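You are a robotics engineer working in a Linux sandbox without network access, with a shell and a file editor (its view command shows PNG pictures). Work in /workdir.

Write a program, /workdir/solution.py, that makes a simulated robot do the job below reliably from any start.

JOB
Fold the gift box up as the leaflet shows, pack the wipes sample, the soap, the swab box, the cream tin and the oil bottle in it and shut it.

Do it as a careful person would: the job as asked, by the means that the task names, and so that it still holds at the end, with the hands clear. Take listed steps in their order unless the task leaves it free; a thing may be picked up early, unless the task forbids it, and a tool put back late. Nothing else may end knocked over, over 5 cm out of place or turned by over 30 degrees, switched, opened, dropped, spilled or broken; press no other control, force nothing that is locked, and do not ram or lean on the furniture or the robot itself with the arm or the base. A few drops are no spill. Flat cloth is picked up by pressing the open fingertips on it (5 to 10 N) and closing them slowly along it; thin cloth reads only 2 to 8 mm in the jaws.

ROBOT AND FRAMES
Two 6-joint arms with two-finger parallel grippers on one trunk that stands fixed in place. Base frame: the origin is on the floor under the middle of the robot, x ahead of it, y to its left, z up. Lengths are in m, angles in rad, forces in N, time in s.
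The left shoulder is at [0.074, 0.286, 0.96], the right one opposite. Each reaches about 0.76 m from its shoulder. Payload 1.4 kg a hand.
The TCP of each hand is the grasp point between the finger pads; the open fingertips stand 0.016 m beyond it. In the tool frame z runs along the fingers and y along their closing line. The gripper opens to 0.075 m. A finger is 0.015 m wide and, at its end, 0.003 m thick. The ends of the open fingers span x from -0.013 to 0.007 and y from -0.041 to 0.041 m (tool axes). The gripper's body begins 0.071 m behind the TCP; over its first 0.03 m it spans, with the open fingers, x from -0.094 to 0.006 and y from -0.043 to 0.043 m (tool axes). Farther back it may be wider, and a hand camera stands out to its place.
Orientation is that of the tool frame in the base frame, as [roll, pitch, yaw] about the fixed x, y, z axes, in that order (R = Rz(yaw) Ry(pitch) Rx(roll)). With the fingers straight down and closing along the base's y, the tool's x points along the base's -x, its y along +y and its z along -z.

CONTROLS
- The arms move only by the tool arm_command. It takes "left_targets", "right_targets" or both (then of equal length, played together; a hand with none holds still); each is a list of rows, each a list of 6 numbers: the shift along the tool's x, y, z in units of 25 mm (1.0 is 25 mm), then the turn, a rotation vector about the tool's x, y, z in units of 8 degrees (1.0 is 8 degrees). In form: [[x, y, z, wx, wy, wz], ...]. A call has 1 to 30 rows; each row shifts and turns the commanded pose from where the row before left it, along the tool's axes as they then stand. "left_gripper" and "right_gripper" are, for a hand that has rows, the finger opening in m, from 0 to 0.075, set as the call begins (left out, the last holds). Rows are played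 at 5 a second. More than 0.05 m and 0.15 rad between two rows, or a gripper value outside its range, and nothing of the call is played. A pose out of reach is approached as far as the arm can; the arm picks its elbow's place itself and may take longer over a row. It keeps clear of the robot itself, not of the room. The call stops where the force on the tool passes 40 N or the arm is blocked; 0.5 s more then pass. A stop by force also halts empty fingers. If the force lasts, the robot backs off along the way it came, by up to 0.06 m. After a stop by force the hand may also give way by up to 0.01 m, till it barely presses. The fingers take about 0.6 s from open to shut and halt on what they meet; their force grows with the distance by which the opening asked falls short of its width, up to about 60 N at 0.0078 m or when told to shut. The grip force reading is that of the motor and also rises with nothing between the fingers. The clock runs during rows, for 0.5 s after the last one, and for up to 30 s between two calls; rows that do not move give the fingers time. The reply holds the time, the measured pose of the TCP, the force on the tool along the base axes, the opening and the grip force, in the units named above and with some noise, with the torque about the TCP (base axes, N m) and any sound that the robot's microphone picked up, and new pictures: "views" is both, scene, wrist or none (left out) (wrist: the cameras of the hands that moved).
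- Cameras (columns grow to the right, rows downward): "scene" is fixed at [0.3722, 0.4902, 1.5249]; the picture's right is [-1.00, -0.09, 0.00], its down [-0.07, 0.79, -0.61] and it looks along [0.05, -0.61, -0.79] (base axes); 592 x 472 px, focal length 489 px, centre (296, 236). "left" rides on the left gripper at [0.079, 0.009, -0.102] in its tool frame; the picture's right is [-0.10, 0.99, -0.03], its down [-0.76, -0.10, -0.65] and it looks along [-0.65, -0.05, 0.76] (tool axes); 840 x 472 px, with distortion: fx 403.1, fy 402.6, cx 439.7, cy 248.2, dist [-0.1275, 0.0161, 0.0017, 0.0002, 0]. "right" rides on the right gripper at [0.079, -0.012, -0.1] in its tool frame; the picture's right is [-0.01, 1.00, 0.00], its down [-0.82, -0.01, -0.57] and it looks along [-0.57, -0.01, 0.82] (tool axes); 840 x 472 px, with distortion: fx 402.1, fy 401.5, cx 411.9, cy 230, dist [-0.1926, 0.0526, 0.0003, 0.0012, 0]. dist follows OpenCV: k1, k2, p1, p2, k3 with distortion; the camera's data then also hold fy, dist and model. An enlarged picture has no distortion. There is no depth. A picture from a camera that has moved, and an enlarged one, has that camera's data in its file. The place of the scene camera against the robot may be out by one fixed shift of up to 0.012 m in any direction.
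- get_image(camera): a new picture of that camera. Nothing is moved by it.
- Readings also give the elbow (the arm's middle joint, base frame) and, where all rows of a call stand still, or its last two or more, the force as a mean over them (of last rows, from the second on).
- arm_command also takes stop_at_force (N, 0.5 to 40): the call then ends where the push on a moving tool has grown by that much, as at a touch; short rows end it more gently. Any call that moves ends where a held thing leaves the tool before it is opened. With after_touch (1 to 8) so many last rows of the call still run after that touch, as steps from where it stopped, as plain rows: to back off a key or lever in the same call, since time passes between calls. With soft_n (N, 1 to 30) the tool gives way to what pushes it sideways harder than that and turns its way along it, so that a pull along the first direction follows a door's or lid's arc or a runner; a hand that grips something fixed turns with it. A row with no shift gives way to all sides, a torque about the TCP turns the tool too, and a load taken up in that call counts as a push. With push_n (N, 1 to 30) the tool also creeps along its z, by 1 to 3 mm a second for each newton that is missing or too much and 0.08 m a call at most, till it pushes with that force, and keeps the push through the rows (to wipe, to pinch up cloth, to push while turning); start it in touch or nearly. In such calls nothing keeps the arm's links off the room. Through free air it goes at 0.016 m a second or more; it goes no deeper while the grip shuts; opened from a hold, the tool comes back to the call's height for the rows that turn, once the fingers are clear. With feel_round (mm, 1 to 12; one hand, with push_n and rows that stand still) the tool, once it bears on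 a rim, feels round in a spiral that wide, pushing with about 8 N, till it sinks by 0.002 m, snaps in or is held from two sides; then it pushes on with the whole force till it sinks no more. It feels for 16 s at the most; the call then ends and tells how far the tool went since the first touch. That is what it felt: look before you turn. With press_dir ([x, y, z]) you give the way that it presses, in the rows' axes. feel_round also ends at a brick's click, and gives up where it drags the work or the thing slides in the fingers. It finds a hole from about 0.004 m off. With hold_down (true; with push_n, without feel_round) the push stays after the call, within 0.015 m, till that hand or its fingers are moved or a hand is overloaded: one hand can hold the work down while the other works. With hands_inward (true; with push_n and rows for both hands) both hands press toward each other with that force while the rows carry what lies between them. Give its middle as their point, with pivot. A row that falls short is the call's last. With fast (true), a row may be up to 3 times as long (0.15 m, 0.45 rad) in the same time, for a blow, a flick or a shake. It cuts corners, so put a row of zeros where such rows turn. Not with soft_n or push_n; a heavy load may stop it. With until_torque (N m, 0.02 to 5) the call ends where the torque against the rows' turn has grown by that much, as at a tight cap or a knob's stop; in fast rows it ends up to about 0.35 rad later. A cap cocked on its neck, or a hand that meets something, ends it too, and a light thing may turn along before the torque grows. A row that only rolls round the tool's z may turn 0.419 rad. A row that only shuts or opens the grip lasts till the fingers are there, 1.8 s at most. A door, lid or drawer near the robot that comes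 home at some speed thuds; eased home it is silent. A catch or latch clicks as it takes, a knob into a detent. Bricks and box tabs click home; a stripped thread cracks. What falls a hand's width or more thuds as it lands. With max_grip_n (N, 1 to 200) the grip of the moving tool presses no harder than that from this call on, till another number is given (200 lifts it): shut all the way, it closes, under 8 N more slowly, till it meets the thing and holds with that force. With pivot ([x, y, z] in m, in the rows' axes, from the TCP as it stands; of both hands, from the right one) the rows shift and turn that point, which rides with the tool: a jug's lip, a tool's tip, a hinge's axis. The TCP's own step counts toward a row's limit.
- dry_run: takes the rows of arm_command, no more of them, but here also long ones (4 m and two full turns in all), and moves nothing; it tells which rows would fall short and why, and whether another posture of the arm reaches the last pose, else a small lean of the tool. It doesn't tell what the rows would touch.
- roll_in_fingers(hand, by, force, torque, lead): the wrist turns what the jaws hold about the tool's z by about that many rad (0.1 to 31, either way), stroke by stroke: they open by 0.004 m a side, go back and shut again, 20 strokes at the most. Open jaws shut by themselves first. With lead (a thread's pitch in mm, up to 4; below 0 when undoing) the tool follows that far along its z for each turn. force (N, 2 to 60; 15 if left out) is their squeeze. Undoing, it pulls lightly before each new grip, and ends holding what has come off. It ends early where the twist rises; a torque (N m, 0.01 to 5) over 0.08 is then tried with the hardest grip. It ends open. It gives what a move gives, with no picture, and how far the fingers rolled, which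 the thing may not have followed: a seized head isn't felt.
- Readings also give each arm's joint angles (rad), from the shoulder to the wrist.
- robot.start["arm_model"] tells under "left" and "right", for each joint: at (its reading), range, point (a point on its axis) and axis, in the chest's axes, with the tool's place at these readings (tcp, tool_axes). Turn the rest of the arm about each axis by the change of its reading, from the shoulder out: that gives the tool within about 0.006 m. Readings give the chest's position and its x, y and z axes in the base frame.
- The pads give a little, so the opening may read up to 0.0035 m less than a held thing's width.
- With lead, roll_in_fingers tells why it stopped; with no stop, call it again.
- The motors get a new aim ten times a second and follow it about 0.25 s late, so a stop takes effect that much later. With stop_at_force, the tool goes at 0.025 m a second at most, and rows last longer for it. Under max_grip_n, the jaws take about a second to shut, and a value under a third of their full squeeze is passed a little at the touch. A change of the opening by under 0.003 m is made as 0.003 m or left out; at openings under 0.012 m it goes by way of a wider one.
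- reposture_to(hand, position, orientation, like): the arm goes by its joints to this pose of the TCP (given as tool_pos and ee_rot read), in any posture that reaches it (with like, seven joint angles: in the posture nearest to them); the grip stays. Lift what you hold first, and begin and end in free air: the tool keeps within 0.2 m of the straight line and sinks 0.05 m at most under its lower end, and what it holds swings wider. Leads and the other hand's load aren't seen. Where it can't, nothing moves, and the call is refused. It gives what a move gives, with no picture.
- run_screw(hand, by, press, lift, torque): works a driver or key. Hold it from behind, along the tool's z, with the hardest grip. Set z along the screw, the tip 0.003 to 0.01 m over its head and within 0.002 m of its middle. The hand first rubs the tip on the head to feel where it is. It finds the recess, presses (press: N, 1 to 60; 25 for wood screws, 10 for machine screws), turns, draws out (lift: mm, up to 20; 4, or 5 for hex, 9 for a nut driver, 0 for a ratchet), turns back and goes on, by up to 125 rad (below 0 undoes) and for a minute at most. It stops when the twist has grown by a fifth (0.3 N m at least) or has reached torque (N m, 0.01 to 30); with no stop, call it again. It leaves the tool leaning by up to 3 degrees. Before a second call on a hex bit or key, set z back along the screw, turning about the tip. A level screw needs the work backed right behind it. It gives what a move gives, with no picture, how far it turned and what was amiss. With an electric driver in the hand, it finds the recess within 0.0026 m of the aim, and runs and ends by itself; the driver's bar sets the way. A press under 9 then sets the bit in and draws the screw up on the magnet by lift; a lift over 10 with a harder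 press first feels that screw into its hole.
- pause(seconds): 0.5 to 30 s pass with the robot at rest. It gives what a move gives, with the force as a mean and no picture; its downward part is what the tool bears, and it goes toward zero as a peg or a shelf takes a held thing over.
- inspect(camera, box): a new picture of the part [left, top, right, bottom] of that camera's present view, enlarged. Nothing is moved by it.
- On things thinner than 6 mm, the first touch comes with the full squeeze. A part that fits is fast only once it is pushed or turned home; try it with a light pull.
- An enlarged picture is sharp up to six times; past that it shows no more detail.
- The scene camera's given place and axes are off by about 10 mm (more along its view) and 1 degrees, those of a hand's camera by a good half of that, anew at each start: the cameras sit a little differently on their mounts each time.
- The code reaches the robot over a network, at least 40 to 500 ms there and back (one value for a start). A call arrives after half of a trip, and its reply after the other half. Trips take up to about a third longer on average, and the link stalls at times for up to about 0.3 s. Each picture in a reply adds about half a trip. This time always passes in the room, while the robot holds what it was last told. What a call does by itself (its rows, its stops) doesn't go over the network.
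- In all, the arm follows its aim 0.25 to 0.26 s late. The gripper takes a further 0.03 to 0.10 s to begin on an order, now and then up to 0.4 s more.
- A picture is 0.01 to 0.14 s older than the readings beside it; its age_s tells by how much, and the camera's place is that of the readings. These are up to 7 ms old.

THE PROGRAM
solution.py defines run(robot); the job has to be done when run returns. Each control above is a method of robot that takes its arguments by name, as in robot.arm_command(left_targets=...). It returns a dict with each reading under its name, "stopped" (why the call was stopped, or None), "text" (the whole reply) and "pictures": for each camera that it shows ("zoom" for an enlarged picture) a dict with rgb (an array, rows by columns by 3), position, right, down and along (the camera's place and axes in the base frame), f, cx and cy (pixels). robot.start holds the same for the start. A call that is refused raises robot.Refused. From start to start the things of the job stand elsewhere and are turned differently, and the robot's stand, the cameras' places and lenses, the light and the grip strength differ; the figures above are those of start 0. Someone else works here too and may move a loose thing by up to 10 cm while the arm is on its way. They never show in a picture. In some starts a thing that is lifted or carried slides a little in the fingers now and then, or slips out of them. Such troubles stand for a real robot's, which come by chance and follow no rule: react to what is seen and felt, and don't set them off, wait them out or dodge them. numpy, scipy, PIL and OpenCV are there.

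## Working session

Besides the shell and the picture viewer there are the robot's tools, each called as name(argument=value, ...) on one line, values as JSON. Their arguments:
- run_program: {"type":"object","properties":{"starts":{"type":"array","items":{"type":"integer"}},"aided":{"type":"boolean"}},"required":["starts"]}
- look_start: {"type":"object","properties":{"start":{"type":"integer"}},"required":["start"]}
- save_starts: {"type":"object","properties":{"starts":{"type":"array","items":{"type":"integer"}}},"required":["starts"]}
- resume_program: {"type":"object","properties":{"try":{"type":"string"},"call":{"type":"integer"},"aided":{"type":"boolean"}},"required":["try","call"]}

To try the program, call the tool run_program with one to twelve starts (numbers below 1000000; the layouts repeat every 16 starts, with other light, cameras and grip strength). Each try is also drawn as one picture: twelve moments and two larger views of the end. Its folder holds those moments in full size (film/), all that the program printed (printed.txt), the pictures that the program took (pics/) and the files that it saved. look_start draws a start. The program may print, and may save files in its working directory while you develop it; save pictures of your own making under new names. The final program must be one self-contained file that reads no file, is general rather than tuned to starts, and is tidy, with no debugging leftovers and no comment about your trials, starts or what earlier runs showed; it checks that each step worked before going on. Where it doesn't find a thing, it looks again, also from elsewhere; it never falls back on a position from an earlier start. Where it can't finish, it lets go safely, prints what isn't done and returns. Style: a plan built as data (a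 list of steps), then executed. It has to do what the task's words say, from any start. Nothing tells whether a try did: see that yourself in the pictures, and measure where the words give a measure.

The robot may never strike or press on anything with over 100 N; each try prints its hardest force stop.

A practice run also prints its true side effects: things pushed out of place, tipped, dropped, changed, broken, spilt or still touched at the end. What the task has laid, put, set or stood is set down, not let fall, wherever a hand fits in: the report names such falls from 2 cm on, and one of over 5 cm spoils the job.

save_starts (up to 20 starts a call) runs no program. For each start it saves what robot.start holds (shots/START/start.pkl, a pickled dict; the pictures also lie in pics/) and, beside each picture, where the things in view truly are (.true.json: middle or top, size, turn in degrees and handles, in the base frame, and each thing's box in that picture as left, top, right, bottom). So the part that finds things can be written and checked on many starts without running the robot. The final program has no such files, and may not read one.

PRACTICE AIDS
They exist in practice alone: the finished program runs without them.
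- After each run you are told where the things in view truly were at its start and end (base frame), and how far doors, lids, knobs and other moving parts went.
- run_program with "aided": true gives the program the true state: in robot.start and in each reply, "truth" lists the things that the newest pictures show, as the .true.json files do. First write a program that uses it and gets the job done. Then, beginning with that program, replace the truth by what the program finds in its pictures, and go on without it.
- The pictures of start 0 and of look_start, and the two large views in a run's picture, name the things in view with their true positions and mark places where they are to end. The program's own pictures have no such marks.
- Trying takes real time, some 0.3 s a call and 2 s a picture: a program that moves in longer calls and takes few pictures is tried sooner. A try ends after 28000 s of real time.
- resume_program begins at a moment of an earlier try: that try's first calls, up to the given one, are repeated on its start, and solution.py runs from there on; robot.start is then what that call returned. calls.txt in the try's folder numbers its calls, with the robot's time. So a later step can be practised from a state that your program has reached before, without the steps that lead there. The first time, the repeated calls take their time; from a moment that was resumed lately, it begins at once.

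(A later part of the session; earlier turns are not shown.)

```bash
cd /workdir && cat src/e_room.py src/g_job.py
```

```text
# ---------------------------------------------------------------- the room

FINGER_HEIGHTS, FINGER_THICKNESS = [0, 12, 25, 42, 68], [2.5, 3.7, 5, 10, 22]
TALLEST = 320


def finger_width(height):
    return 12 + .91 * height


def hand_points(opening):
    """Points on the hull of the hand."""
    fingers = [(side * min(43, opening / 2 + thickness), 6 - share * finger_width(z), z)
               for z, thickness in zip(FINGER_HEIGHTS, FINGER_THICKNESS) for side in (-1, 1) for share in (0, .5, 1)]
    return np.array([*fingers, *product((-43, 0, 43), (-94, -44, 6), (87, 125)),
                     *product((-30, 30), (-74, -14), (165, 215)), *product((-18, 18), (65, 100), (108, 140))])


def grown(image, margin):
    size = 2 * round(margin / CELL) + 1
    return cv2.dilate(image.astype(np.float32), cv2.getStructuringElement(cv2.MORPH_ELLIPSE, (size, size)))


def stamp(image, points, value):
    corners = np.rint((points[:, :2] - MAP_CORNER)[:, ::-1] / CELL).astype(np.int32)
    return cv2.fillPoly(image, [corners], float(value))


def empty_map():
    return np.zeros(MAP_XY.shape[:2], np.float32)


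def distance_to(mask):
    return np.minimum(cv2.distanceTransform(np.uint8(~mask), cv2.DIST_L2, 3), 99) * CELL


class Relief:
    """Tells how far points are from the things that stand on the table."""

    def __init__(self, table, heights):
        beside = np.array([distance_to(heights > z) for z in range(0, 400, 10)]) ** 2
        squares = np.minimum(beside, 80 ** 2)
        for layers in range(1, 9):
            np.minimum(squares[layers:], beside[:-layers] + (10 * layers - 10) ** 2, out=squares[layers:])
        self.table, self.gaps = table, np.sqrt(squares)

    def gap(self, points):
        layer = np.clip((points[..., 2] - self.table) // 10, 0, len(self.gaps) - 1).astype(int)
        return self.gaps[(layer, *cells_of(points))]


def in_sight(view, hand_poses, points):
    """Which of the points the hand camera of this view would show, clear of the open fingers."""
    local = carry(inv(hand_poses), points)
    camera = inv(view.read) @ view.given
    return sample(unmasked(view), view.project(local, camera), 0) > .5


def unmasked(view, opening=75):
    """An image that is 0 where a hand camera sees its own fingers."""
    mask = np.ones(view.rgb.shape[:2], np.float32)
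    for side in (-1, 1):
        finger = np.array([(side * (opening / 2 + x), y, z) for z, thickness in ((-5, 3), (42, 10), (68, 22), (85, 24))
                           for x in (-5, thickness + 5) for y in (10, 2 - finger_width(z))])
        pixels = view.project(finger, inv(view.read) @ view.given)
        cv2.fillConvexPoly(mask, cv2.convexHull(pixels[~np.isnan(pixels[:, 0])].astype(np.int32)), 0)
    return mask


def behind_trunk(camera, points):
    """Which of the points the robot's trunk hides from a camera at this place."""
    hidden = np.zeros(points.shape[:-1], bool)
    for height in (825, 890):
        cross = points + (camera - points) * ((height - points[..., 2:]) / (camera[2] - points[..., 2:]))
        hidden |= (cross[..., 0] < 180) & (np.abs(cross[..., 1]) < 390) & (camera[2] > height)
    return hidden


def shadowed(camera, points, balls):
    """Which of the points an arm hides from a camera at this place."""
    rays = (points - camera) / norm(points - camera)[:, None]
    along = (balls - camera) @ rays.T
    aside = np.sqrt(np.maximum(norm(balls - camera)[..., None] ** 2 - along ** 2, 0))
    return ((aside < BALL_RADII[:, None] + 15) & (along > 0) & (along < norm(points - camera))).any(-2)


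def shrunk(mask, margin):
    return grown(~mask, margin) == 0


def bare_table(view, table, known):
    """Per cell: 1 where the view shows the colour of the known table cells, 0 where not, NaN where it is blind."""
    colours = view.log_colours(1.5)
    if view.hand:
        colours[unmasked(view) == 0] = np.nan
    colours = from_above(view, colours, table)
    colours[behind_trunk(view.pose[:3, 3], np.dstack([MAP_XY, empty_map() + table]))] = np.nan
    seen = ~np.isnan(colours[..., 0])
    if (seen & known).sum() < 150:
        return empty_map() + np.nan
    colours -= np.median(colours[seen & known], 0)
    light = colours.mean(2)
    alike = (norm(colours - light[..., None]) < .05) & (light > -.45) & (light < .22)
    return np.where(seen, alike, np.nan).astype(np.float32)


def map_room(views, table, blank):
    """Where the table is, and how tall things stand on it, as far as the views prove."""
    rim = (grown(blank, 45) - grown(blank, 15)) > 0
    votes = np.array([bare_table(view, table, rim) for view in views])
    looks = (~np.isnan(votes)).sum(0)
    bare = grown(shrunk(np.nansum(votes, 0) > .4 * looks, 5), 5) > 0
    covered = grown(blank, 10) > 0
    _, labels = cv2.connectedComponents(np.uint8(grown(shrunk(bare & (looks > 1) | covered, 15), 15)))
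    near = (labels == np.median(labels[blank > 0])) & bare
    top = stamp(empty_map(), cv2.convexHull(np.float32(MAP_XY[near]))[:, 0], 1) > 0
    things = grown(shrunk(shrunk(top, 10) & ~bare & ~covered & (looks > 0), 5), 5) > 0
    heights = np.where(things, TALLEST, 0).astype(np.float32)
    for height in (200, 140, 100, 60, 35):
        seen_through = empty_map()
        for view, vote in zip(views, votes):
            eye = view.pose[:3, 3] - [0, 0, table]
            if eye[2] > height + 30:
                ground = eye[:2] + (MAP_XY - eye[:2]) * eye[2] / (eye[2] - height)
                seen_through += (bare & (vote == 1))[cells_of(ground)]
        heights[things & (seen_through > 0)] = height
    count, labels, stats, _ = cv2.connectedComponentsWithStats(np.uint8(things))
    for label in range(1, count):
        if stats[label, cv2.CC_STAT_AREA] * CELL ** 2 > 12000 and MAP_XY[labels == label, 0].mean() > 480:
            large = np.maximum.accumulate(labels == label, 0)
            heights[large] = TALLEST
    heights[(looks == 0) & (MAP_XY[..., 0] > 260) & ~covered] = 170
    return distance_to(~top) - distance_to(top), heights
# ---------------------------------------------------------------- the worker

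PARKED = {'left': np.array([60., 5, 5, 80, 0, 0]), 'right': np.array([-60., 5, 5, 80, 0, 0])}
LADEN_HAND = np.r_[hand_points(75), [[0, -38, 0], [0, 0, 0], [0, 38, 0]]]


class Worker:
    """Knows where things are, and moves the arms among them."""

    def __init__(self, robot):
        self.driver = Driver(robot)
        self.arms = {hand: Arm(hand) for hand in HANDS}
        self.chance = np.random.default_rng(0)
        self.lenses = {hand: View(robot.start['pictures'][hand], hand, self.driver.read(hand)) for hand in HANDS}
        self.scene_fix = np.eye(4)
        self.scene = View(robot.start['pictures']['scene'])
        self.table = 740.
        self.place = None
        self.angles = dict(FLAT)
        self.loose = {}
        self.fixed = empty_map()
        self.support = empty_map()

    @property
    def box(self):
        return self.on_table(self.place)

    def on_table(self, places):
        return at(places[..., 0], places[..., 1], self.table) @ rz(places[..., 2])

    def gift_heights(self, but=None):
        heights = empty_map()
        for name, place in self.loose.items():
            if name != but:
                stamp(heights, carry(self.on_table(place), GIFTS[name].corners), GIFTS[name].size[2])
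        return heights

    def relief(self, but=None):
        heights = np.maximum(self.fixed, self.gift_heights(but))
        if self.place is not None:
            points = carry(self.box, box_points(self.angles))
            raised = empty_map()
            np.maximum.at(raised, cells_of(points), points[:, 2] - self.table)
            heights = np.maximum(heights, cv2.morphologyEx(raised, cv2.MORPH_CLOSE, np.ones((5, 5))))
        return Relief(self.table, heights)

    def picture(self, camera, points=None):
        """A new view; that of the scene camera is enlarged to the points, if there are any."""
        if camera in HANDS:
            reply = self.driver.robot.get_image(camera=camera)
            read = read_pose(reply, camera) if camera + '_tool_pos' in reply else self.driver.read(camera)
            view = View(reply['pictures'][camera], camera, read)
        elif points is None:
            view = View(self.driver.robot.get_image(camera=camera)['pictures'][camera])
        else:
            pixels, size = self.corrected(self.scene).project(points), np.array(self.scene.rgb.shape[1::-1])
            low = np.clip(np.nanmin(pixels, 0) - 25, 0, size - 60)
            box = np.r_[low, np.clip(np.nanmax(pixels, 0) + 25, low + 60, size)]
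            view = View(self.driver.robot.inspect(camera=camera, box=box.astype(int).tolist())['pictures']['zoom'])
        view.hands = {hand: (self.driver.read(hand), self.driver.opening(hand)) for hand in HANDS}
        return self.corrected(view)

    def corrected(self, view):
        view.pose = self.arms[view.hand].true_camera(view.read, view.given) if view.hand else self.scene_fix @ view.given
        return view

    def room_for(self, hand, joints, other_joints, relief):
        """The least gap between the arm and the room, the trunk or the other arm."""
        arm, balls = self.arms[hand], arm_balls(hand, joints)
        hull = carry(arm.mount() @ hand_pose(hand, joints + arm.errors[:6]), LADEN_HAND)
        return np.min([relief.gap(hull).min(-1) - 8, hull[..., 2].min(-1) - self.table,
                       relief.gap(balls[..., OF_FOREARM, :]).min(-1) - 45, trunk_room(balls),
                       arms_apart(balls, arm_balls(OTHER[hand], other_joints)) - 10], 0)

    def route(self, hand, goal):
        """Joint angles along a free way to the goal."""
        start, other, relief = self.driver.joints(hand), self.driver.joints(OTHER[hand]), self.relief()
        wanted = min(30, self.room_for(hand, np.array([start, goal]), other, relief).min() - 1)
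        shares = np.linspace(0, 1, 13)[1:, None]
        for count, spread in ((1, 0), (60, 12), (200, 30)):
            vias = (start + goal) / 2 + self.chance.normal(0, spread, (count, 1, 6))
            vias = vias[(joint_room(vias[:, 0]) > 2) | (count == 1)]
            ways = np.concatenate([start + (vias - start) * shares, vias + (goal - vias) * shares], 1)
            lack = np.maximum(wanted - self.room_for(hand, ways, other, relief).min(1), 0)
            if lack.min() == 0:
                break
        return ways[np.argmin(100 * lack + norm(np.diff(ways, axis=1)).sum(1))]

    def rows_along(self, hand, way):
        """Rows that follow the joint angles in strides as long as allowed."""
        way = np.r_[[self.driver.joints(hand)], way]
        fine = np.array([np.interp(np.linspace(0, 1, 241), np.linspace(0, 1, len(way)), joint) for joint in way.T]).T
        poses = hand_pose(hand, fine)
        steps = to_vector(inv(poses[:-1]) @ poses[1:])
        effort = np.r_[0, np.maximum(norm(steps[:, :3]) / 36, norm(steps[:, 3:]) / 7).cumsum()]
        marks = np.linspace(0, effort[-1], int(effort[-1]) + 2)[1:-1]
        return self.driver.rows_through(hand, [*poses[np.searchsorted(effort, marks)], poses[-1]], 46, 8.5)

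    def travel(self, hand, goal, opening=75, settle=0):
        rows = self.rows_along(hand, self.route(hand, goal))
        self.driver.play({hand: rows + rows[-1:] * settle}, **grip_of(hand, opening))
        self.driver.anchor(hand)

    def take_watch(self, hand, points, by_camera=True):
        """Moves a hand to where its camera sees the points, if asked, and where it hides few from the scene camera."""
        outward = 1 if hand == 'left' else -1
        joints = self.chance.uniform([-80, -35, -35, 35, -45, -110], [80, 45, 45, 84, 45, 110], (2500, 6))
        joints = np.r_[joints, [PARKED[hand], self.driver.joints(hand)]]
        poses = hand_pose(hand, joints)
        aside = outward * (poses[:, 1, 3] - points[:, 1].mean())
        keep = (poses[:, 2, 3] > self.table + 150) & (aside > (-60 if by_camera else 150))
        keep[keep] = self.room_for(hand, joints[keep], self.driver.joints(OTHER[hand]), self.relief()) > 30
        keep[-2] = True
        joints, poses, aside = joints[keep], poses[keep], aside[keep]
        cost = shadowed(self.scene.given[:3, 3], points, arm_balls(hand, joints)).mean(1)
        cost += np.abs(joints - self.driver.joints(hand)).max(1) / 500 - np.minimum(aside, 250) / 2000
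        if by_camera:
            cost += norm(poses[:, :3, 3] - points.mean(0)) / 700 - 1.5 * in_sight(self.lenses[hand], poses, points).mean(1)
        if cost.argmin() < len(cost) - 1 or not keep[-1] or self.driver.opening(hand) < 72:
            self.travel(hand, joints[cost.argmin()], settle=2)

    def spot_blank(self):
        """Finds the blank roughly, by the scene camera or else by looking round with the hands."""
        self.fixed = np.where(MAP_XY[..., 0] < 480, 150, TALLEST).astype(np.float32)
        area = np.array(list(product(range(200, 600, 90), range(-100, 500, 90), [self.table])))
        for hand in HANDS:
            self.take_watch(hand, area, by_camera=False)
        finds = [find_blank(self.picture('scene'), self.table)]
        for hand, y in (('left', 300), ('left', 100), ('right', 0)):
            if max(share for _, share in finds) > .6:
                break
            self.take_watch(hand, area[np.abs(area[:, 1] - y) < 200])
            finds.append(find_blank(self.picture(hand), self.table))
        self.place, share = max(finds, key=lambda find: find[1])
        if share < .3:
            raise Mishap('the flat box is not to be seen')

    def blank_cells(self):
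        return stamp(empty_map(), carry(self.box, np.pad(BLANK, ((0, 0), (0, 1)))), 1)

    def sight_blank(self, hand, count, heights, share):
        """Takes pictures of the blank from postures that differ as much as they can."""
        self.travel(OTHER[hand], PARKED[OTHER[hand]])
        low, high = [-350, -300, heights[0], -180, 0, -180], [350, 400, heights[1], 180, 50, 180]
        x, y, z, way, lean, roll = self.chance.uniform(low, high, (40000, 6)).T
        poses = self.box @ at(x, y, z) @ rz(way) @ ry(lean) @ rz(roll)
        poses = poses[joint_room(self.arms[hand].joints(poses)) > 4]
        poses = poses[self.room_for(hand, self.arms[hand].joints(poses), PARKED[OTHER[hand]], self.relief()) > 30]
        shown = in_sight(self.lenses[hand], poses, carry(self.box, along_edges(BLANK, 30, 4)[0])).mean(1)
        merit = np.minimum(shown, share) - norm(poses[:, :2, 3] - self.place[:2]) / 3000
        joints = self.arms[hand].joints(poses[np.argsort(-merit)[:max(20, len(poses) // 8)]])
        taken = [joints_for(hand, view.read) for view, _, _ in self.sightings if view.hand == hand]
        chosen = []
        for _ in range(min(count, len(joints))):
            apart = norm((joints[:, None] - np.array(taken + chosen or [joints.mean(0)])) * [1, 1, 1, 1.5, 2, .7]).min(1)
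            chosen.append(joints[apart.argmax() if taken or chosen else apart.argmin()])
        while chosen:
            self.travel(hand, chosen.pop(np.abs(np.array(chosen) - self.driver.joints(hand)).max(1).argmin()), settle=2)
            self.note_blank(self.picture(hand))

    def note_blank(self, view):
        self.views.append(view)
        found = camera_on_blank(view, inv(self.box) @ view.pose)
        if found:
            self.sightings.append((view, *found))
            self.place, self.table = calibrate(self.arms, self.sightings, self.place, self.table)

    def map_room(self):
        self.support, self.fixed = map_room([self.corrected(view) for view in self.views], self.table, self.blank_cells())

    def survey(self):
        self.spot_blank()
        self.fixed[self.blank_cells() > 0] = 0
        self.sightings, self.views = [], []
        for hand in HANDS:
            self.sight_blank(hand, 5, (120, 300), .65)
            outward = 1 if hand == 'left' else -1
            for y in (250, 380):
                area = np.array(list(product(range(-150, 250, 70), outward * np.arange(y - 120, y + 121, 60), [0])))
                self.take_watch(hand, area + carry(self.box, [[0, 50, 0]]))
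                self.views.append(self.picture(hand))
        self.map_room()
        for hand in reversed(HANDS):
            self.sight_blank(hand, 5, (45, 130), .45)
        self.map_room()

    def rows_of(self, move, frame):
        keys = [key.placed(frame) for key in move.keys]
        poses = [self.arms[move.hand].command(key.pose, key.force, key.moment) for key in keys]
        return self.driver.rows_through(move.hand, poses, move.stride, move.swing)

    def do(self, move, frame):
        if move.arrive:
            self.travel(move.hand, self.arms[move.hand].joints(frame @ move.keys[0].pose), move.opening)
        else:
            paths = {part.hand: self.rows_of(part, frame) for part in (move, move.together) if part}
            self.driver.play(paths, move.loosely, **grip_of(move.hand, move.opening, move.squeeze))
        if move.wait:
            self.driver.wait(move.wait)
        if move.holds and not move.holds[0] < self.driver.opening(move.hand) < move.holds[1]:
            raise Mishap('the fingers do not hold what they should')

    def perform(self, moves, frame):
        """Makes the moves, after taking the other arm out of the way of the first hand."""
        hand = moves[0].hand
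        poses = frame @ np.array([key.pose for move in moves if move.hand == hand for key in move.keys])
        other = arm_balls(OTHER[hand], self.driver.joints(OTHER[hand]))
        if arms_apart(arm_balls(hand, self.arms[hand].joints(poses)), other).min() < 60 or (
                other[0, 2] < self.table + 190 and all(move.hand == hand for move in moves)):
            self.travel(OTHER[hand], PARKED[OTHER[hand]])
        for move in moves:
            self.do(move, frame)
```

```bash
cd /workdir && cat src/f_ops.py
```

```text
# ---------------------------------------------------------------- knacks
# A knack is a list of moves in the box's frame. `spin` (0 or 180) tells which way round the hand is.

@dataclass
class Key:
    """A pose of the hand and the load that it exerts; the force acts at `point`, else between the fingertips."""
    pose: np.ndarray
    force: tuple = (0, 0, 0)
    moment: tuple = (0, 0, 0)
    point: tuple = None

    def placed(self, frame):
        lever = np.zeros(3) if self.point is None else self.point - self.pose[:3, 3]
        return Key(frame @ self.pose, frame[:3, :3] @ self.force, frame[:3, :3] @ (self.moment + np.cross(lever, self.force)))


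@dataclass
class Move:
    hand: str
    frame: np.ndarray
    keys: list
    opening: float = None
    squeeze: float = 200
    stride: float = 20
    swing: float = 5.7
    wait: float = 0
    holds: tuple = None
    loosely: bool = False
    arrive: bool = False
    together: 'Move' = None

    def __post_init__(self):
        self.keys, self.frame = [key.placed(self.frame) for key in self.keys], at()


def down(force):
    return 0, 0, -force


def inward(moment):
    """The moment that folds a panel, in the frame of its crease."""
    return 0, -moment, 0


def ramp(value, full):
    return float(np.clip(value / full, 0, 1))


def arrive(hand, frame, pose, opening):
    return Move(hand, frame, [Key(pose)], opening, arrive=True)


def reach_in(hand, pose, opening, start=52):
    """Moves that bring the hand to a pose along its fingers, slowly at the end."""
    return [arrive(hand, pose, at(z=start), opening), Move(hand, pose, [Key(at(z=z)) for z in (38, 28, 20, 13, 7, 3, 0)])]


def along_crease(name, x, y):
    """Where along a panel's crease this point of the flat blank lies."""
    return carry(FROM_CREASE[name], [[x, y, 0]])[0, 1]


def breadth(name, angles=FLAT):
    """How far a panel reaches from its crease, with all that is in line with it."""
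    names = [name]
    for other in FLAT:
        if PANELS[other].parent in names and angles[other] < 25:
            names.append(other)
    return max(carry(FROM_CREASE[name], PANEL_POINTS[other])[:, 0].max() for other in names)


def resistance(bend):
    """The share of its greatest moment with which a crease resists."""
    return np.interp(bend, [0, 15, 45, 90], [0, 1, .85, .6])


def nip_ear(angles, ear, hand, spin):
    """Bends a flat ear up: one fingertip stands behind its crease, the other finger rolls its edge up."""
    behind, press, top = 11, 21, 34
    span = behind + breadth(ear)
    frame = crease(ear, angles) @ at(y=along_crease(ear, np.sign(PANELS[ear].hinge[0]) * (148 if 'back' in ear else 142), 0))
    stand = (-behind, 0, HALF_BOARD)

    def key(lean, opening, rise=0, force=0, moment=0):
        pose = at(z=rise) @ at(*stand) @ ry(lean) @ at(opening / 2 + 1) @ rz(spin)
        return Key(pose, (-.27 * force, 0, -force), inward(moment), stand)

    landing = ((13, 0), (6, 0), (2.5, 0), (0, 2), (0, 6), (0, 11), (0, 16), (0, press))
    return [
        arrive(hand, frame, key(3, span + 5, 35).pose, span + 5),
        Move(hand, frame, [key(3.6, span + 5, *step) for step in landing]),
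        Move(hand, frame, [key(3.6, span - 2, 0, press)] * 6, opening=0, squeeze=16),
        Move(hand, frame, [key(-lean, span - 2, 0, press, 120 * ramp(lean, 15)) for lean in (8, 16, 24, top)], swing=1.2, holds=(45, 72)),
        Move(hand, frame, [key(-top, span - 2, *step) for step in (*landing[::-1], (45, 0))], opening=75)]


def lever_side(angles, ear, hand, spin, top):
    """Starts a side wall's fold, holding its raised ear by the edges."""
    side = PANELS[ear].parent
    frame = crease(side) @ at(y=along_crease(side, 0, np.sign(PANELS[ear].hinge[1]) * (35 + breadth(ear))))

    def key(angle, load=0, out=0):
        return Key(at(z=5 * load) @ ry(-angle) @ at(23.3, 0, 2.5 + out) @ rz(spin), down(.5 * load), inward(220 * load))

    rest = .4 * top
    return [
        *reach_in(hand, frame @ key(0, 0, -1.5).pose, 56),
        Move(hand, frame, [key(0)] * 5, opening=0, squeeze=22, holds=(33, 44)),
        Move(hand, frame, [key(angle, ramp(angle + 4, 20)) for angle in np.linspace(0, top, 13)], swing=3, wait=4),
        Move(hand, frame, [key(top + (rest - top) * ease, 1 - ease) for ease in np.linspace(.2, 1, 5)]),
        Move(hand, frame, [key(rest)] * 3 + [key(rest, 0, 50)], opening=54)]


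def clamp_over(angles, name, hand, spin, lean, tilt, goal, moment, press, wait, depth=10, squeeze=55):
    """Straddles a half-raised panel, shuts the fingers on its faces and leans it inward."""
    frame = crease(name, angles)
    raised = atan2(frame[2, 0], frame[2, 2])
    frame, start = frame @ ry(raised), angles[name] + raised
    lean = min(lean, 90 - start)
    outer = breadth(name) * cos(lean + start) + 9
    depth = max(depth, ((outer + 3) * sin(lean) + 1.5 - frame[2, 3]) / cos(lean) + abs(tilt) / 9)
    grip = breadth(name) * (1 - sin(lean + start)) + depth
    inner = depth * cos(lean + start) / sin(lean + start) - 11
    astride = ry(lean) @ at((outer + inner) / 2, 0, depth) @ rz(spin) @ rx(-tilt)

    def key(angle, share=1, out=0):
        load = share * resistance(angle - start)
        return Key(ry(-angle) @ at(grip + out) @ ry(90) @ rz(spin) @ rx(-tilt), down(press * load), inward(moment * load), (0, 0, 0))

    return [
        *reach_in(hand, frame @ astride, outer - inner, breadth(name) + 15),
        Move(hand, frame, [key(90 - lean)] * 4, opening=0, squeeze=squeeze, stride=4, holds=(.8, 9)),
        Move(hand, frame, [key(angle) for angle in np.linspace(90 - lean, goal, 12)], wait=wait, loosely=True),
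        Move(hand, frame, [key(goal - 30 * ease, 1 - ease) for ease in (.25, .5, .75, 1)], loosely=True),
        Move(hand, frame, [key(goal - 30, 0)] * 2 + [key(goal - 30, 0, 60)], opening=25)]


def sweep_over(angles, name, hand, spin, tilt, goal, wait):
    """Creases a half-raised panel of the lid: one fingertip stands on the lid, the other lays the panel over."""
    frame, stand = crease(name), np.array([-50, 0, HALF_BOARD])

    def step(angle, loads, wait=0, lead=0):
        x, _, z = carry(ry(-angle), [[27, 0, -HALF_BOARD]])[0] - stand
        opening = np.hypot(x, z) - 1
        pose = at(*stand) @ ry(-atan2(z, x)) @ at(opening / 2 + 1, 0, abs(tilt) / 9) @ rz(spin) @ rx(-tilt)
        return Move(hand, frame, [Key(at(z=rise) @ pose, (-lead, 0, -force)) for rise, force in loads], opening, stride=10, wait=wait)

    above = step(30, [(crease(name, angles)[2, 3] + 55, 0)])
    return [
        arrive(hand, at(), above.keys[0].pose, above.opening),
        step(30, [(7, 0), (2, 0), (0, 3), (0, 18)]),
        *(step(angle, [(0, 18)], lead=4) for angle in (55, 70, 84, 97, 110, 123, 138)),
        step(goal, [(0, 18)] * 2, wait, 2),
        step(125, [(0, 8)] * 2),
        step(80, [(0, 3), (0, 0), (above.keys[0].pose[2, 3], 0)])]


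def leaning(heading, lean, spin):
    """The hand's turn when it leans toward this heading."""
    return rz(heading) @ ry(lean) @ rz(spin)


def hold_down(hand, spot, stance, press=16):
    """Presses on a spot of the box with shut fingers; the last move ends this."""
    frame = at(*spot)
    keys = [Key(at(z=rise) @ stance, down(force)) for rise, force in
            ((17, 0), (7, 0), (2, 0), (0, 3), (0, 8), (0, (8 + press) / 2), (0, press))]
    above = stance @ at(z=75)
    return [arrive(hand, frame, above, 0), Move(hand, frame, keys), Move(hand, frame, [keys[4], keys[2], Key(above)])]


def ear_grip(angles, ear, spin, angle, spare):
    """The pose, in the frame of its crease, of a hand that holds an ear from above, `spare` farther out than need be."""
    upright = rx(-90 * np.sign(crease(ear, angles)[2, 1])) @ rz(90 + spin)
    reach, depth = (24, 7) if upright[0, 1] < 0 else (35, 4)
    return ry(-angle) @ at(reach + spare) @ upright @ at(z=spare / 2 - depth)


def twist_ear(angles, ear, hand, spin, goal=158, wait=16, press=0):
    """Takes the ear of a standing side by its faces, from above, and turns it inward."""
    frame, start = crease(ear, angles), angles[ear]

    def key(angle, load=0, rise=0):
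        pose = ear_grip(angles, ear, spin, angle, 10) @ at(z=rise)
        return Key(pose, -frame[2, :3] * press * load, inward(130 * load), (0, 0, 0))

    back = max(start, .62 * goal) if goal > start else goal + 15
    return [
        *reach_in(hand, frame @ key(start).pose, 26),
        Move(hand, frame, [key(start)] * 3, opening=0, squeeze=40, holds=(.8, 6)),
        Move(hand, frame, [key(angle, ramp(angle - start, 20)) for angle in np.linspace(start, goal, 20)], swing=8.3, wait=wait),
        Move(hand, frame, [key(goal + (back - goal) * ease, 1 - ease) for ease in np.linspace(.125, 1, 8)], swing=8.3),
        Move(hand, frame, [key(back)] * 2 + [key(back, 0, 55)], opening=22)]


def tip_box(angles, ear, hand, spin, top, wait=4):
    """Starts the fold of the front or back wall: holding an ear, it tips the box over that wall's crease."""
    hinge = crease('front wall' if 'front' in ear else 'back wall')
    grip = inv(hinge) @ crease(ear, angles) @ ear_grip(angles, ear, spin, angles[ear], 0)
    square = {**angles, PANELS[ear].parent: 85}
    held = inv(hinge) @ crease(ear, square) @ ear_grip(square, ear, spin, 85, 0)

    def key(angle, load):
        return Key(ry(angle) @ blend(grip, held, ramp(angle, 30)), down(9 * load), inward(-330 * load), (0, held[1, 3], 0))

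    return [
        *reach_in(hand, hinge @ grip, 26),
        Move(hand, hinge, [Key(grip)] * 3, opening=0, holds=(.8, 6)),
        Move(hand, hinge, [key(angle, ramp(angle + 4, 20)) for angle in np.linspace(0, top, 13)], swing=4, wait=wait),
        Move(hand, hinge, [key(top * (1 - ease), max(0, 1 - 2 * ease)) for ease in np.linspace(.1, 1, 10)], swing=4),
        Move(hand, hinge, [Key(grip)] * 2 + [Key(grip @ at(z=55))], opening=22)]


SHUT_FINGERS = np.array([(side * np.interp(z, FINGER_HEIGHTS, FINGER_THICKNESS), 6 - share * finger_width(z), z)
                         for z in range(0, 70, 2) for side in (-1, 1) for share in np.linspace(0, 1, 7)])


def push_on(angles, name, reach, stance, moment):
    """The key at which the shut fingers fold a panel by its outer face, their tips that far from its crease."""
    face = crease(name, angles) @ ry(-angles[name])
    cloud = SHUT_FINGERS @ (face[:3, :3].T @ stance[:3, :3]).T + [reach, 0, 0]
    cloud = cloud[(cloud[:, 0] > 0) & (cloud[:, 0] < breadth(name, angles))]
    touch = cloud[cloud[:, 2].argmax()]
    tip, point = carry(face, [[reach, 0, -HALF_BOARD - touch[2]], [*touch[:2], -HALF_BOARD]])
    pose = at(*tip) @ stance @ at(z=max(0, 5 - tip[2]) / stance[2, 2])
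    return Key(pose, face[:3, 2] * moment / max(touch[0], .8 * reach), point=point)


def push_up(angles, name, hand, spin, veer, goal, reach, moment, wait):
    """Gets shut fingers under a wall and pushes it up, while the floor is held down."""
    heading = PANELS[name].heading + veer

    def key(angle, share):
        return push_on({**angles, name: angle}, name, reach, leaning(heading, 45, spin), moment * share * resistance(angle - angles[name]))

    keys = [key(angle, 1) for angle in np.linspace(np.clip(angles[name] - 8, 8, 60), goal, 20)]
    entry = at(*rz(heading)[:3, 0] * 55) @ keys[0].pose
    back = [key(goal * (1 - .6 * ease), max(0, 1 - 1.3 * ease)) for ease in (.2, .4, .6, .8, 1)]
    return [
        arrive(hand, at(), at(z=60) @ entry, 0),
        Move(hand, at(), [Key(at(z=6) @ entry), *keys], wait=wait),
        Move(hand, at(), back + [Key(at(*crease(name)[:2, 0] * out, rise) @ back[-1].pose) for out, rise in ((15, 0), (50, 40))])]


def shut_lid(angles, hand, spin, tilt):
    """One finger pushes the lid over; the other gets behind the back wall and backs the box while the flap is tucked."""
    def key(wall, lid, moment=0, lean=45, backing=0, rise=0):
        face = crease('lid', {**FLAT, 'back wall': wall}) @ ry(-lid)
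        tip = carry(face, [[66, 0, -HALF_BOARD - rise]])[0]
        return Key(at(*tip) @ leaning(90, lean, 0) @ at(38.5) @ rz(spin) @ rx(-tilt), face[:3, 2] * moment / 66 - [0, backing, 0], point=tip)

    start, backing = angles['back wall'], flap_moment(angles, FLAP_TUCKED) / 27
    entry = key(start - 14, angles['lid'])
    move = partial(Move, hand, at(), stride=8)
    return [
        arrive(hand, at(), at(0, 70, 50) @ entry.pose, 75),
        move([entry] + [key(start + (90 - start) * share, angles['lid'] + 6 * share, 110 * share) for share in (0, .33, .67, 1)]
             + [key(90, lid, moment, backing=.7) for lid, moment in ((20, 300), (35, 270), (50, 240)) if lid > angles['lid'] + 10]
             + [key(90, 61, 200, 38)], wait=3),
        move([key(90, 61, 180, 38, backing)]),
        move([key(90, 71, 220, 33, backing), key(90, 81, 260, 27, backing)], stride=5),
        move([key(90, 83, 300, 26)]),
        move([key(90, 90, 400, 18), key(90, 90, 900, 15)], wait=20),
        move([key(90, 90, 200, 15), key(90, 90, 0, 12, rise=10), key(90, 90, 0, 12, rise=80)], stride=20)]


FLAP_TUCKED = 114


def flap_moment(angles, angle):
    return float(np.clip(4 * (angle - angles['flap']), 0, 200))


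def tuck_flap(angles, hand, spin, veer):
    """Steadies the front wall while the lid comes over, then bends the flap and leads it down inside that wall."""
    def key(lid, flap):
        return push_on({**FLAT, 'back wall': 90, 'lid': lid, 'flap': flap}, 'flap', 25, leaning(veer - 90, 25, spin), flap_moment(angles, flap))

    keys = [key(61, flap) for flap in np.linspace(min(angles['flap'], 90) - 20, FLAP_TUCKED, 6)]
    inside = key(80, FLAP_TUCKED)
    return [
        *hold_down(hand, (0, -60, 48), leaning(veer - 90, 40, spin), 13),
        Move(hand, at(), [Key(keys[0].pose @ at(z=30)), keys[0]]),
        Move(hand, at(), keys[1:], stride=8),
        Move(hand, at(), [key(71, FLAP_TUCKED), inside], stride=5),
        Move(hand, at(), [Key(at(0, -14, 2) @ inside.pose), Key(at(0, -60, 70) @ inside.pose)])]


def seat_tabs(hand, spin, tilt, press=30):
    """Presses on the top of the front wall till the tabs click home."""
    def key(rise, force=0, inside=6):
        return Key(at(-inside, 0, 48 + rise) @ rz(spin) @ rx(-tilt), down(force))

    frame = crease('front wall')
    return [
        arrive(hand, frame, key(16).pose, 5),
        Move(hand, frame, [key(16), key(8), key(3), key(0), key(0, 3), key(0, press)], stride=10, wait=2),
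        Move(hand, frame, [key(0, 3), key(20), key(45, 0, -30)])]


def tuck_front(hand, spin, tilt):
    """Rolls the front wall up and over the ears, pinches the inner wall to it and strokes the tabs into their slots."""
    def key(inside, height, opening=10, lean=0, push=0, press=0):
        tip = (-inside, 0, height)
        return Key(at(*tip) @ ry(lean) @ at(opening / 2) @ rz(spin) @ rx(-tilt), (-push, 0, -press), point=tip)

    move = partial(Move, hand, crease('front wall'), stride=8, loosely=True)
    raising = [key(22 - out, 64, 46, 46, 3 * ramp(35 - out, 35), 2 * ramp(35 - out, 35)) for out in (55, 45, 35, 25, 15, 7, 0)]
    low, high = key(8, 4), key(8, 24)
    return [
        arrive(hand, crease('front wall'), key(-70, 90, 46, 46).pose, 46),
        move([key(-55, 58, 46, 46)], stride=20),
        move(raising + [key(28, 58, 46, 36, 2, 4), key(30, 49, 46, 30, 1, 12)]),
        move([key(26, 58, 46, 36, 0, 2), key(8, 72, 46, 44), key(25, 67, 46, 44, 3, 2)], stride=12),
        move([key(32, 59, 46, 36, 2, 4), key(35, 50, 46, 26, 1, 7)], swing=4),
        move([key(34, 42, 46, 20, 0, 11), key(31, 35, 46, 16, 0, 13), key(27, 28, 46, 13, 0, 15)], stride=4),
        move([key(24, 22, 29, 12, 0, 11)] * 4, 26, 50),
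        move([key(18, 17, 19, 7, 0, 8)] * 4, 14, 50, holds=(7, 29)),
        move([key(26, 12, 28, 4, 0, 7)] * 2 + [key(26, 4, 28, 2, 0, 6)] * 3, 28),
        move([key(16, 4, 18, 1, 0, 2)] * 2 + [low] * 4, 0, wait=1.5, holds=(6, 12)),
        move([low] * 2 + [high] * 2, 13),
        move([high] * 5, 0, 20),
        move([key(8, 24, press=12), key(8, 14, press=25)], wait=2),
        move([key(8, 14, press=12), key(8, 14)], stride=20),
        move([key(8, 14)] * 2 + [key(8, 62)], 18, stride=20),
        *seat_tabs(hand, spin, tilt, 22)]


def slide_box(angles, wall, hand, spin, way):
    """Takes a standing wall from above and slides the box through the poses of the way."""
    grip = crease(wall) @ ry(-max(angles[wall], 88)) @ at(20, 0, 3.4 * (wall == 'front wall')) @ ry(90) @ rz(spin)
    return [
        *reach_in(hand, grip, 30),
        Move(hand, grip, [Key(at())] * 3, opening=0, squeeze=25, holds=(.8, 14)),
        Move(hand, at(), [Key(pose @ grip) for pose in [*way, way[-1]]], stride=16, swing=4),
        Move(hand, way[-1] @ grip, [Key(at())] * 2 + [Key(at(z=55))], opening=30)]


def drag_blank(hand, y, spin, way):
    """Presses the open fingertips on the flat blank and drags it through the poses of the way."""
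    stand = at(0, y, 2 * HALF_BOARD) @ rz(spin)
    pull = 3 * way[-1][:3, 3] / max(norm(way[-1][:3, 3]), 1) + down(6)
    return [
        *reach_in(hand, stand, 75),
        Move(hand, at(), [Key(stand, down(3)), Key(stand, down(6))] + [Key(pose @ stand, pull) for pose in [*way, way[-1]]], stride=12),
        Move(hand, way[-1] @ stand, [Key(at(), down(3)), Key(at()), Key(at(z=55))])]


def take(gift, hand, spin, tilt):
    grasp, width = at(z=5 + abs(tilt) / 9) @ rz(90 + spin) @ rx(-tilt), gift.size[1]
    return [
        *reach_in(hand, grasp, width + 22),
        Move(hand, at(), [Key(grasp)] * 5, opening=0, squeeze=8, holds=(width - 8, width + 5)),
        Move(hand, at(), [Key(at(z=65) @ grasp)], holds=(width - 8, width + 5))]


def put(gift, hand, spin, tilt, frame=at()):
    grasp, width = at(z=5 + abs(tilt) / 9) @ rz(90 + spin) @ rx(-tilt), gift.size[1]
    return [
        Move(hand, frame, [Key(at(z=65) @ grasp)], holds=(width - 8, width + 5), arrive=True),
        Move(hand, frame, [Key(at(z=z) @ grasp) for z in (30, 18, 9, 4, 1)] + [Key(grasp, down(1.5))]),
        Move(hand, frame, [Key(grasp)] * 3 + [Key(at(z=70) @ grasp)], opening=width + 6)]
```

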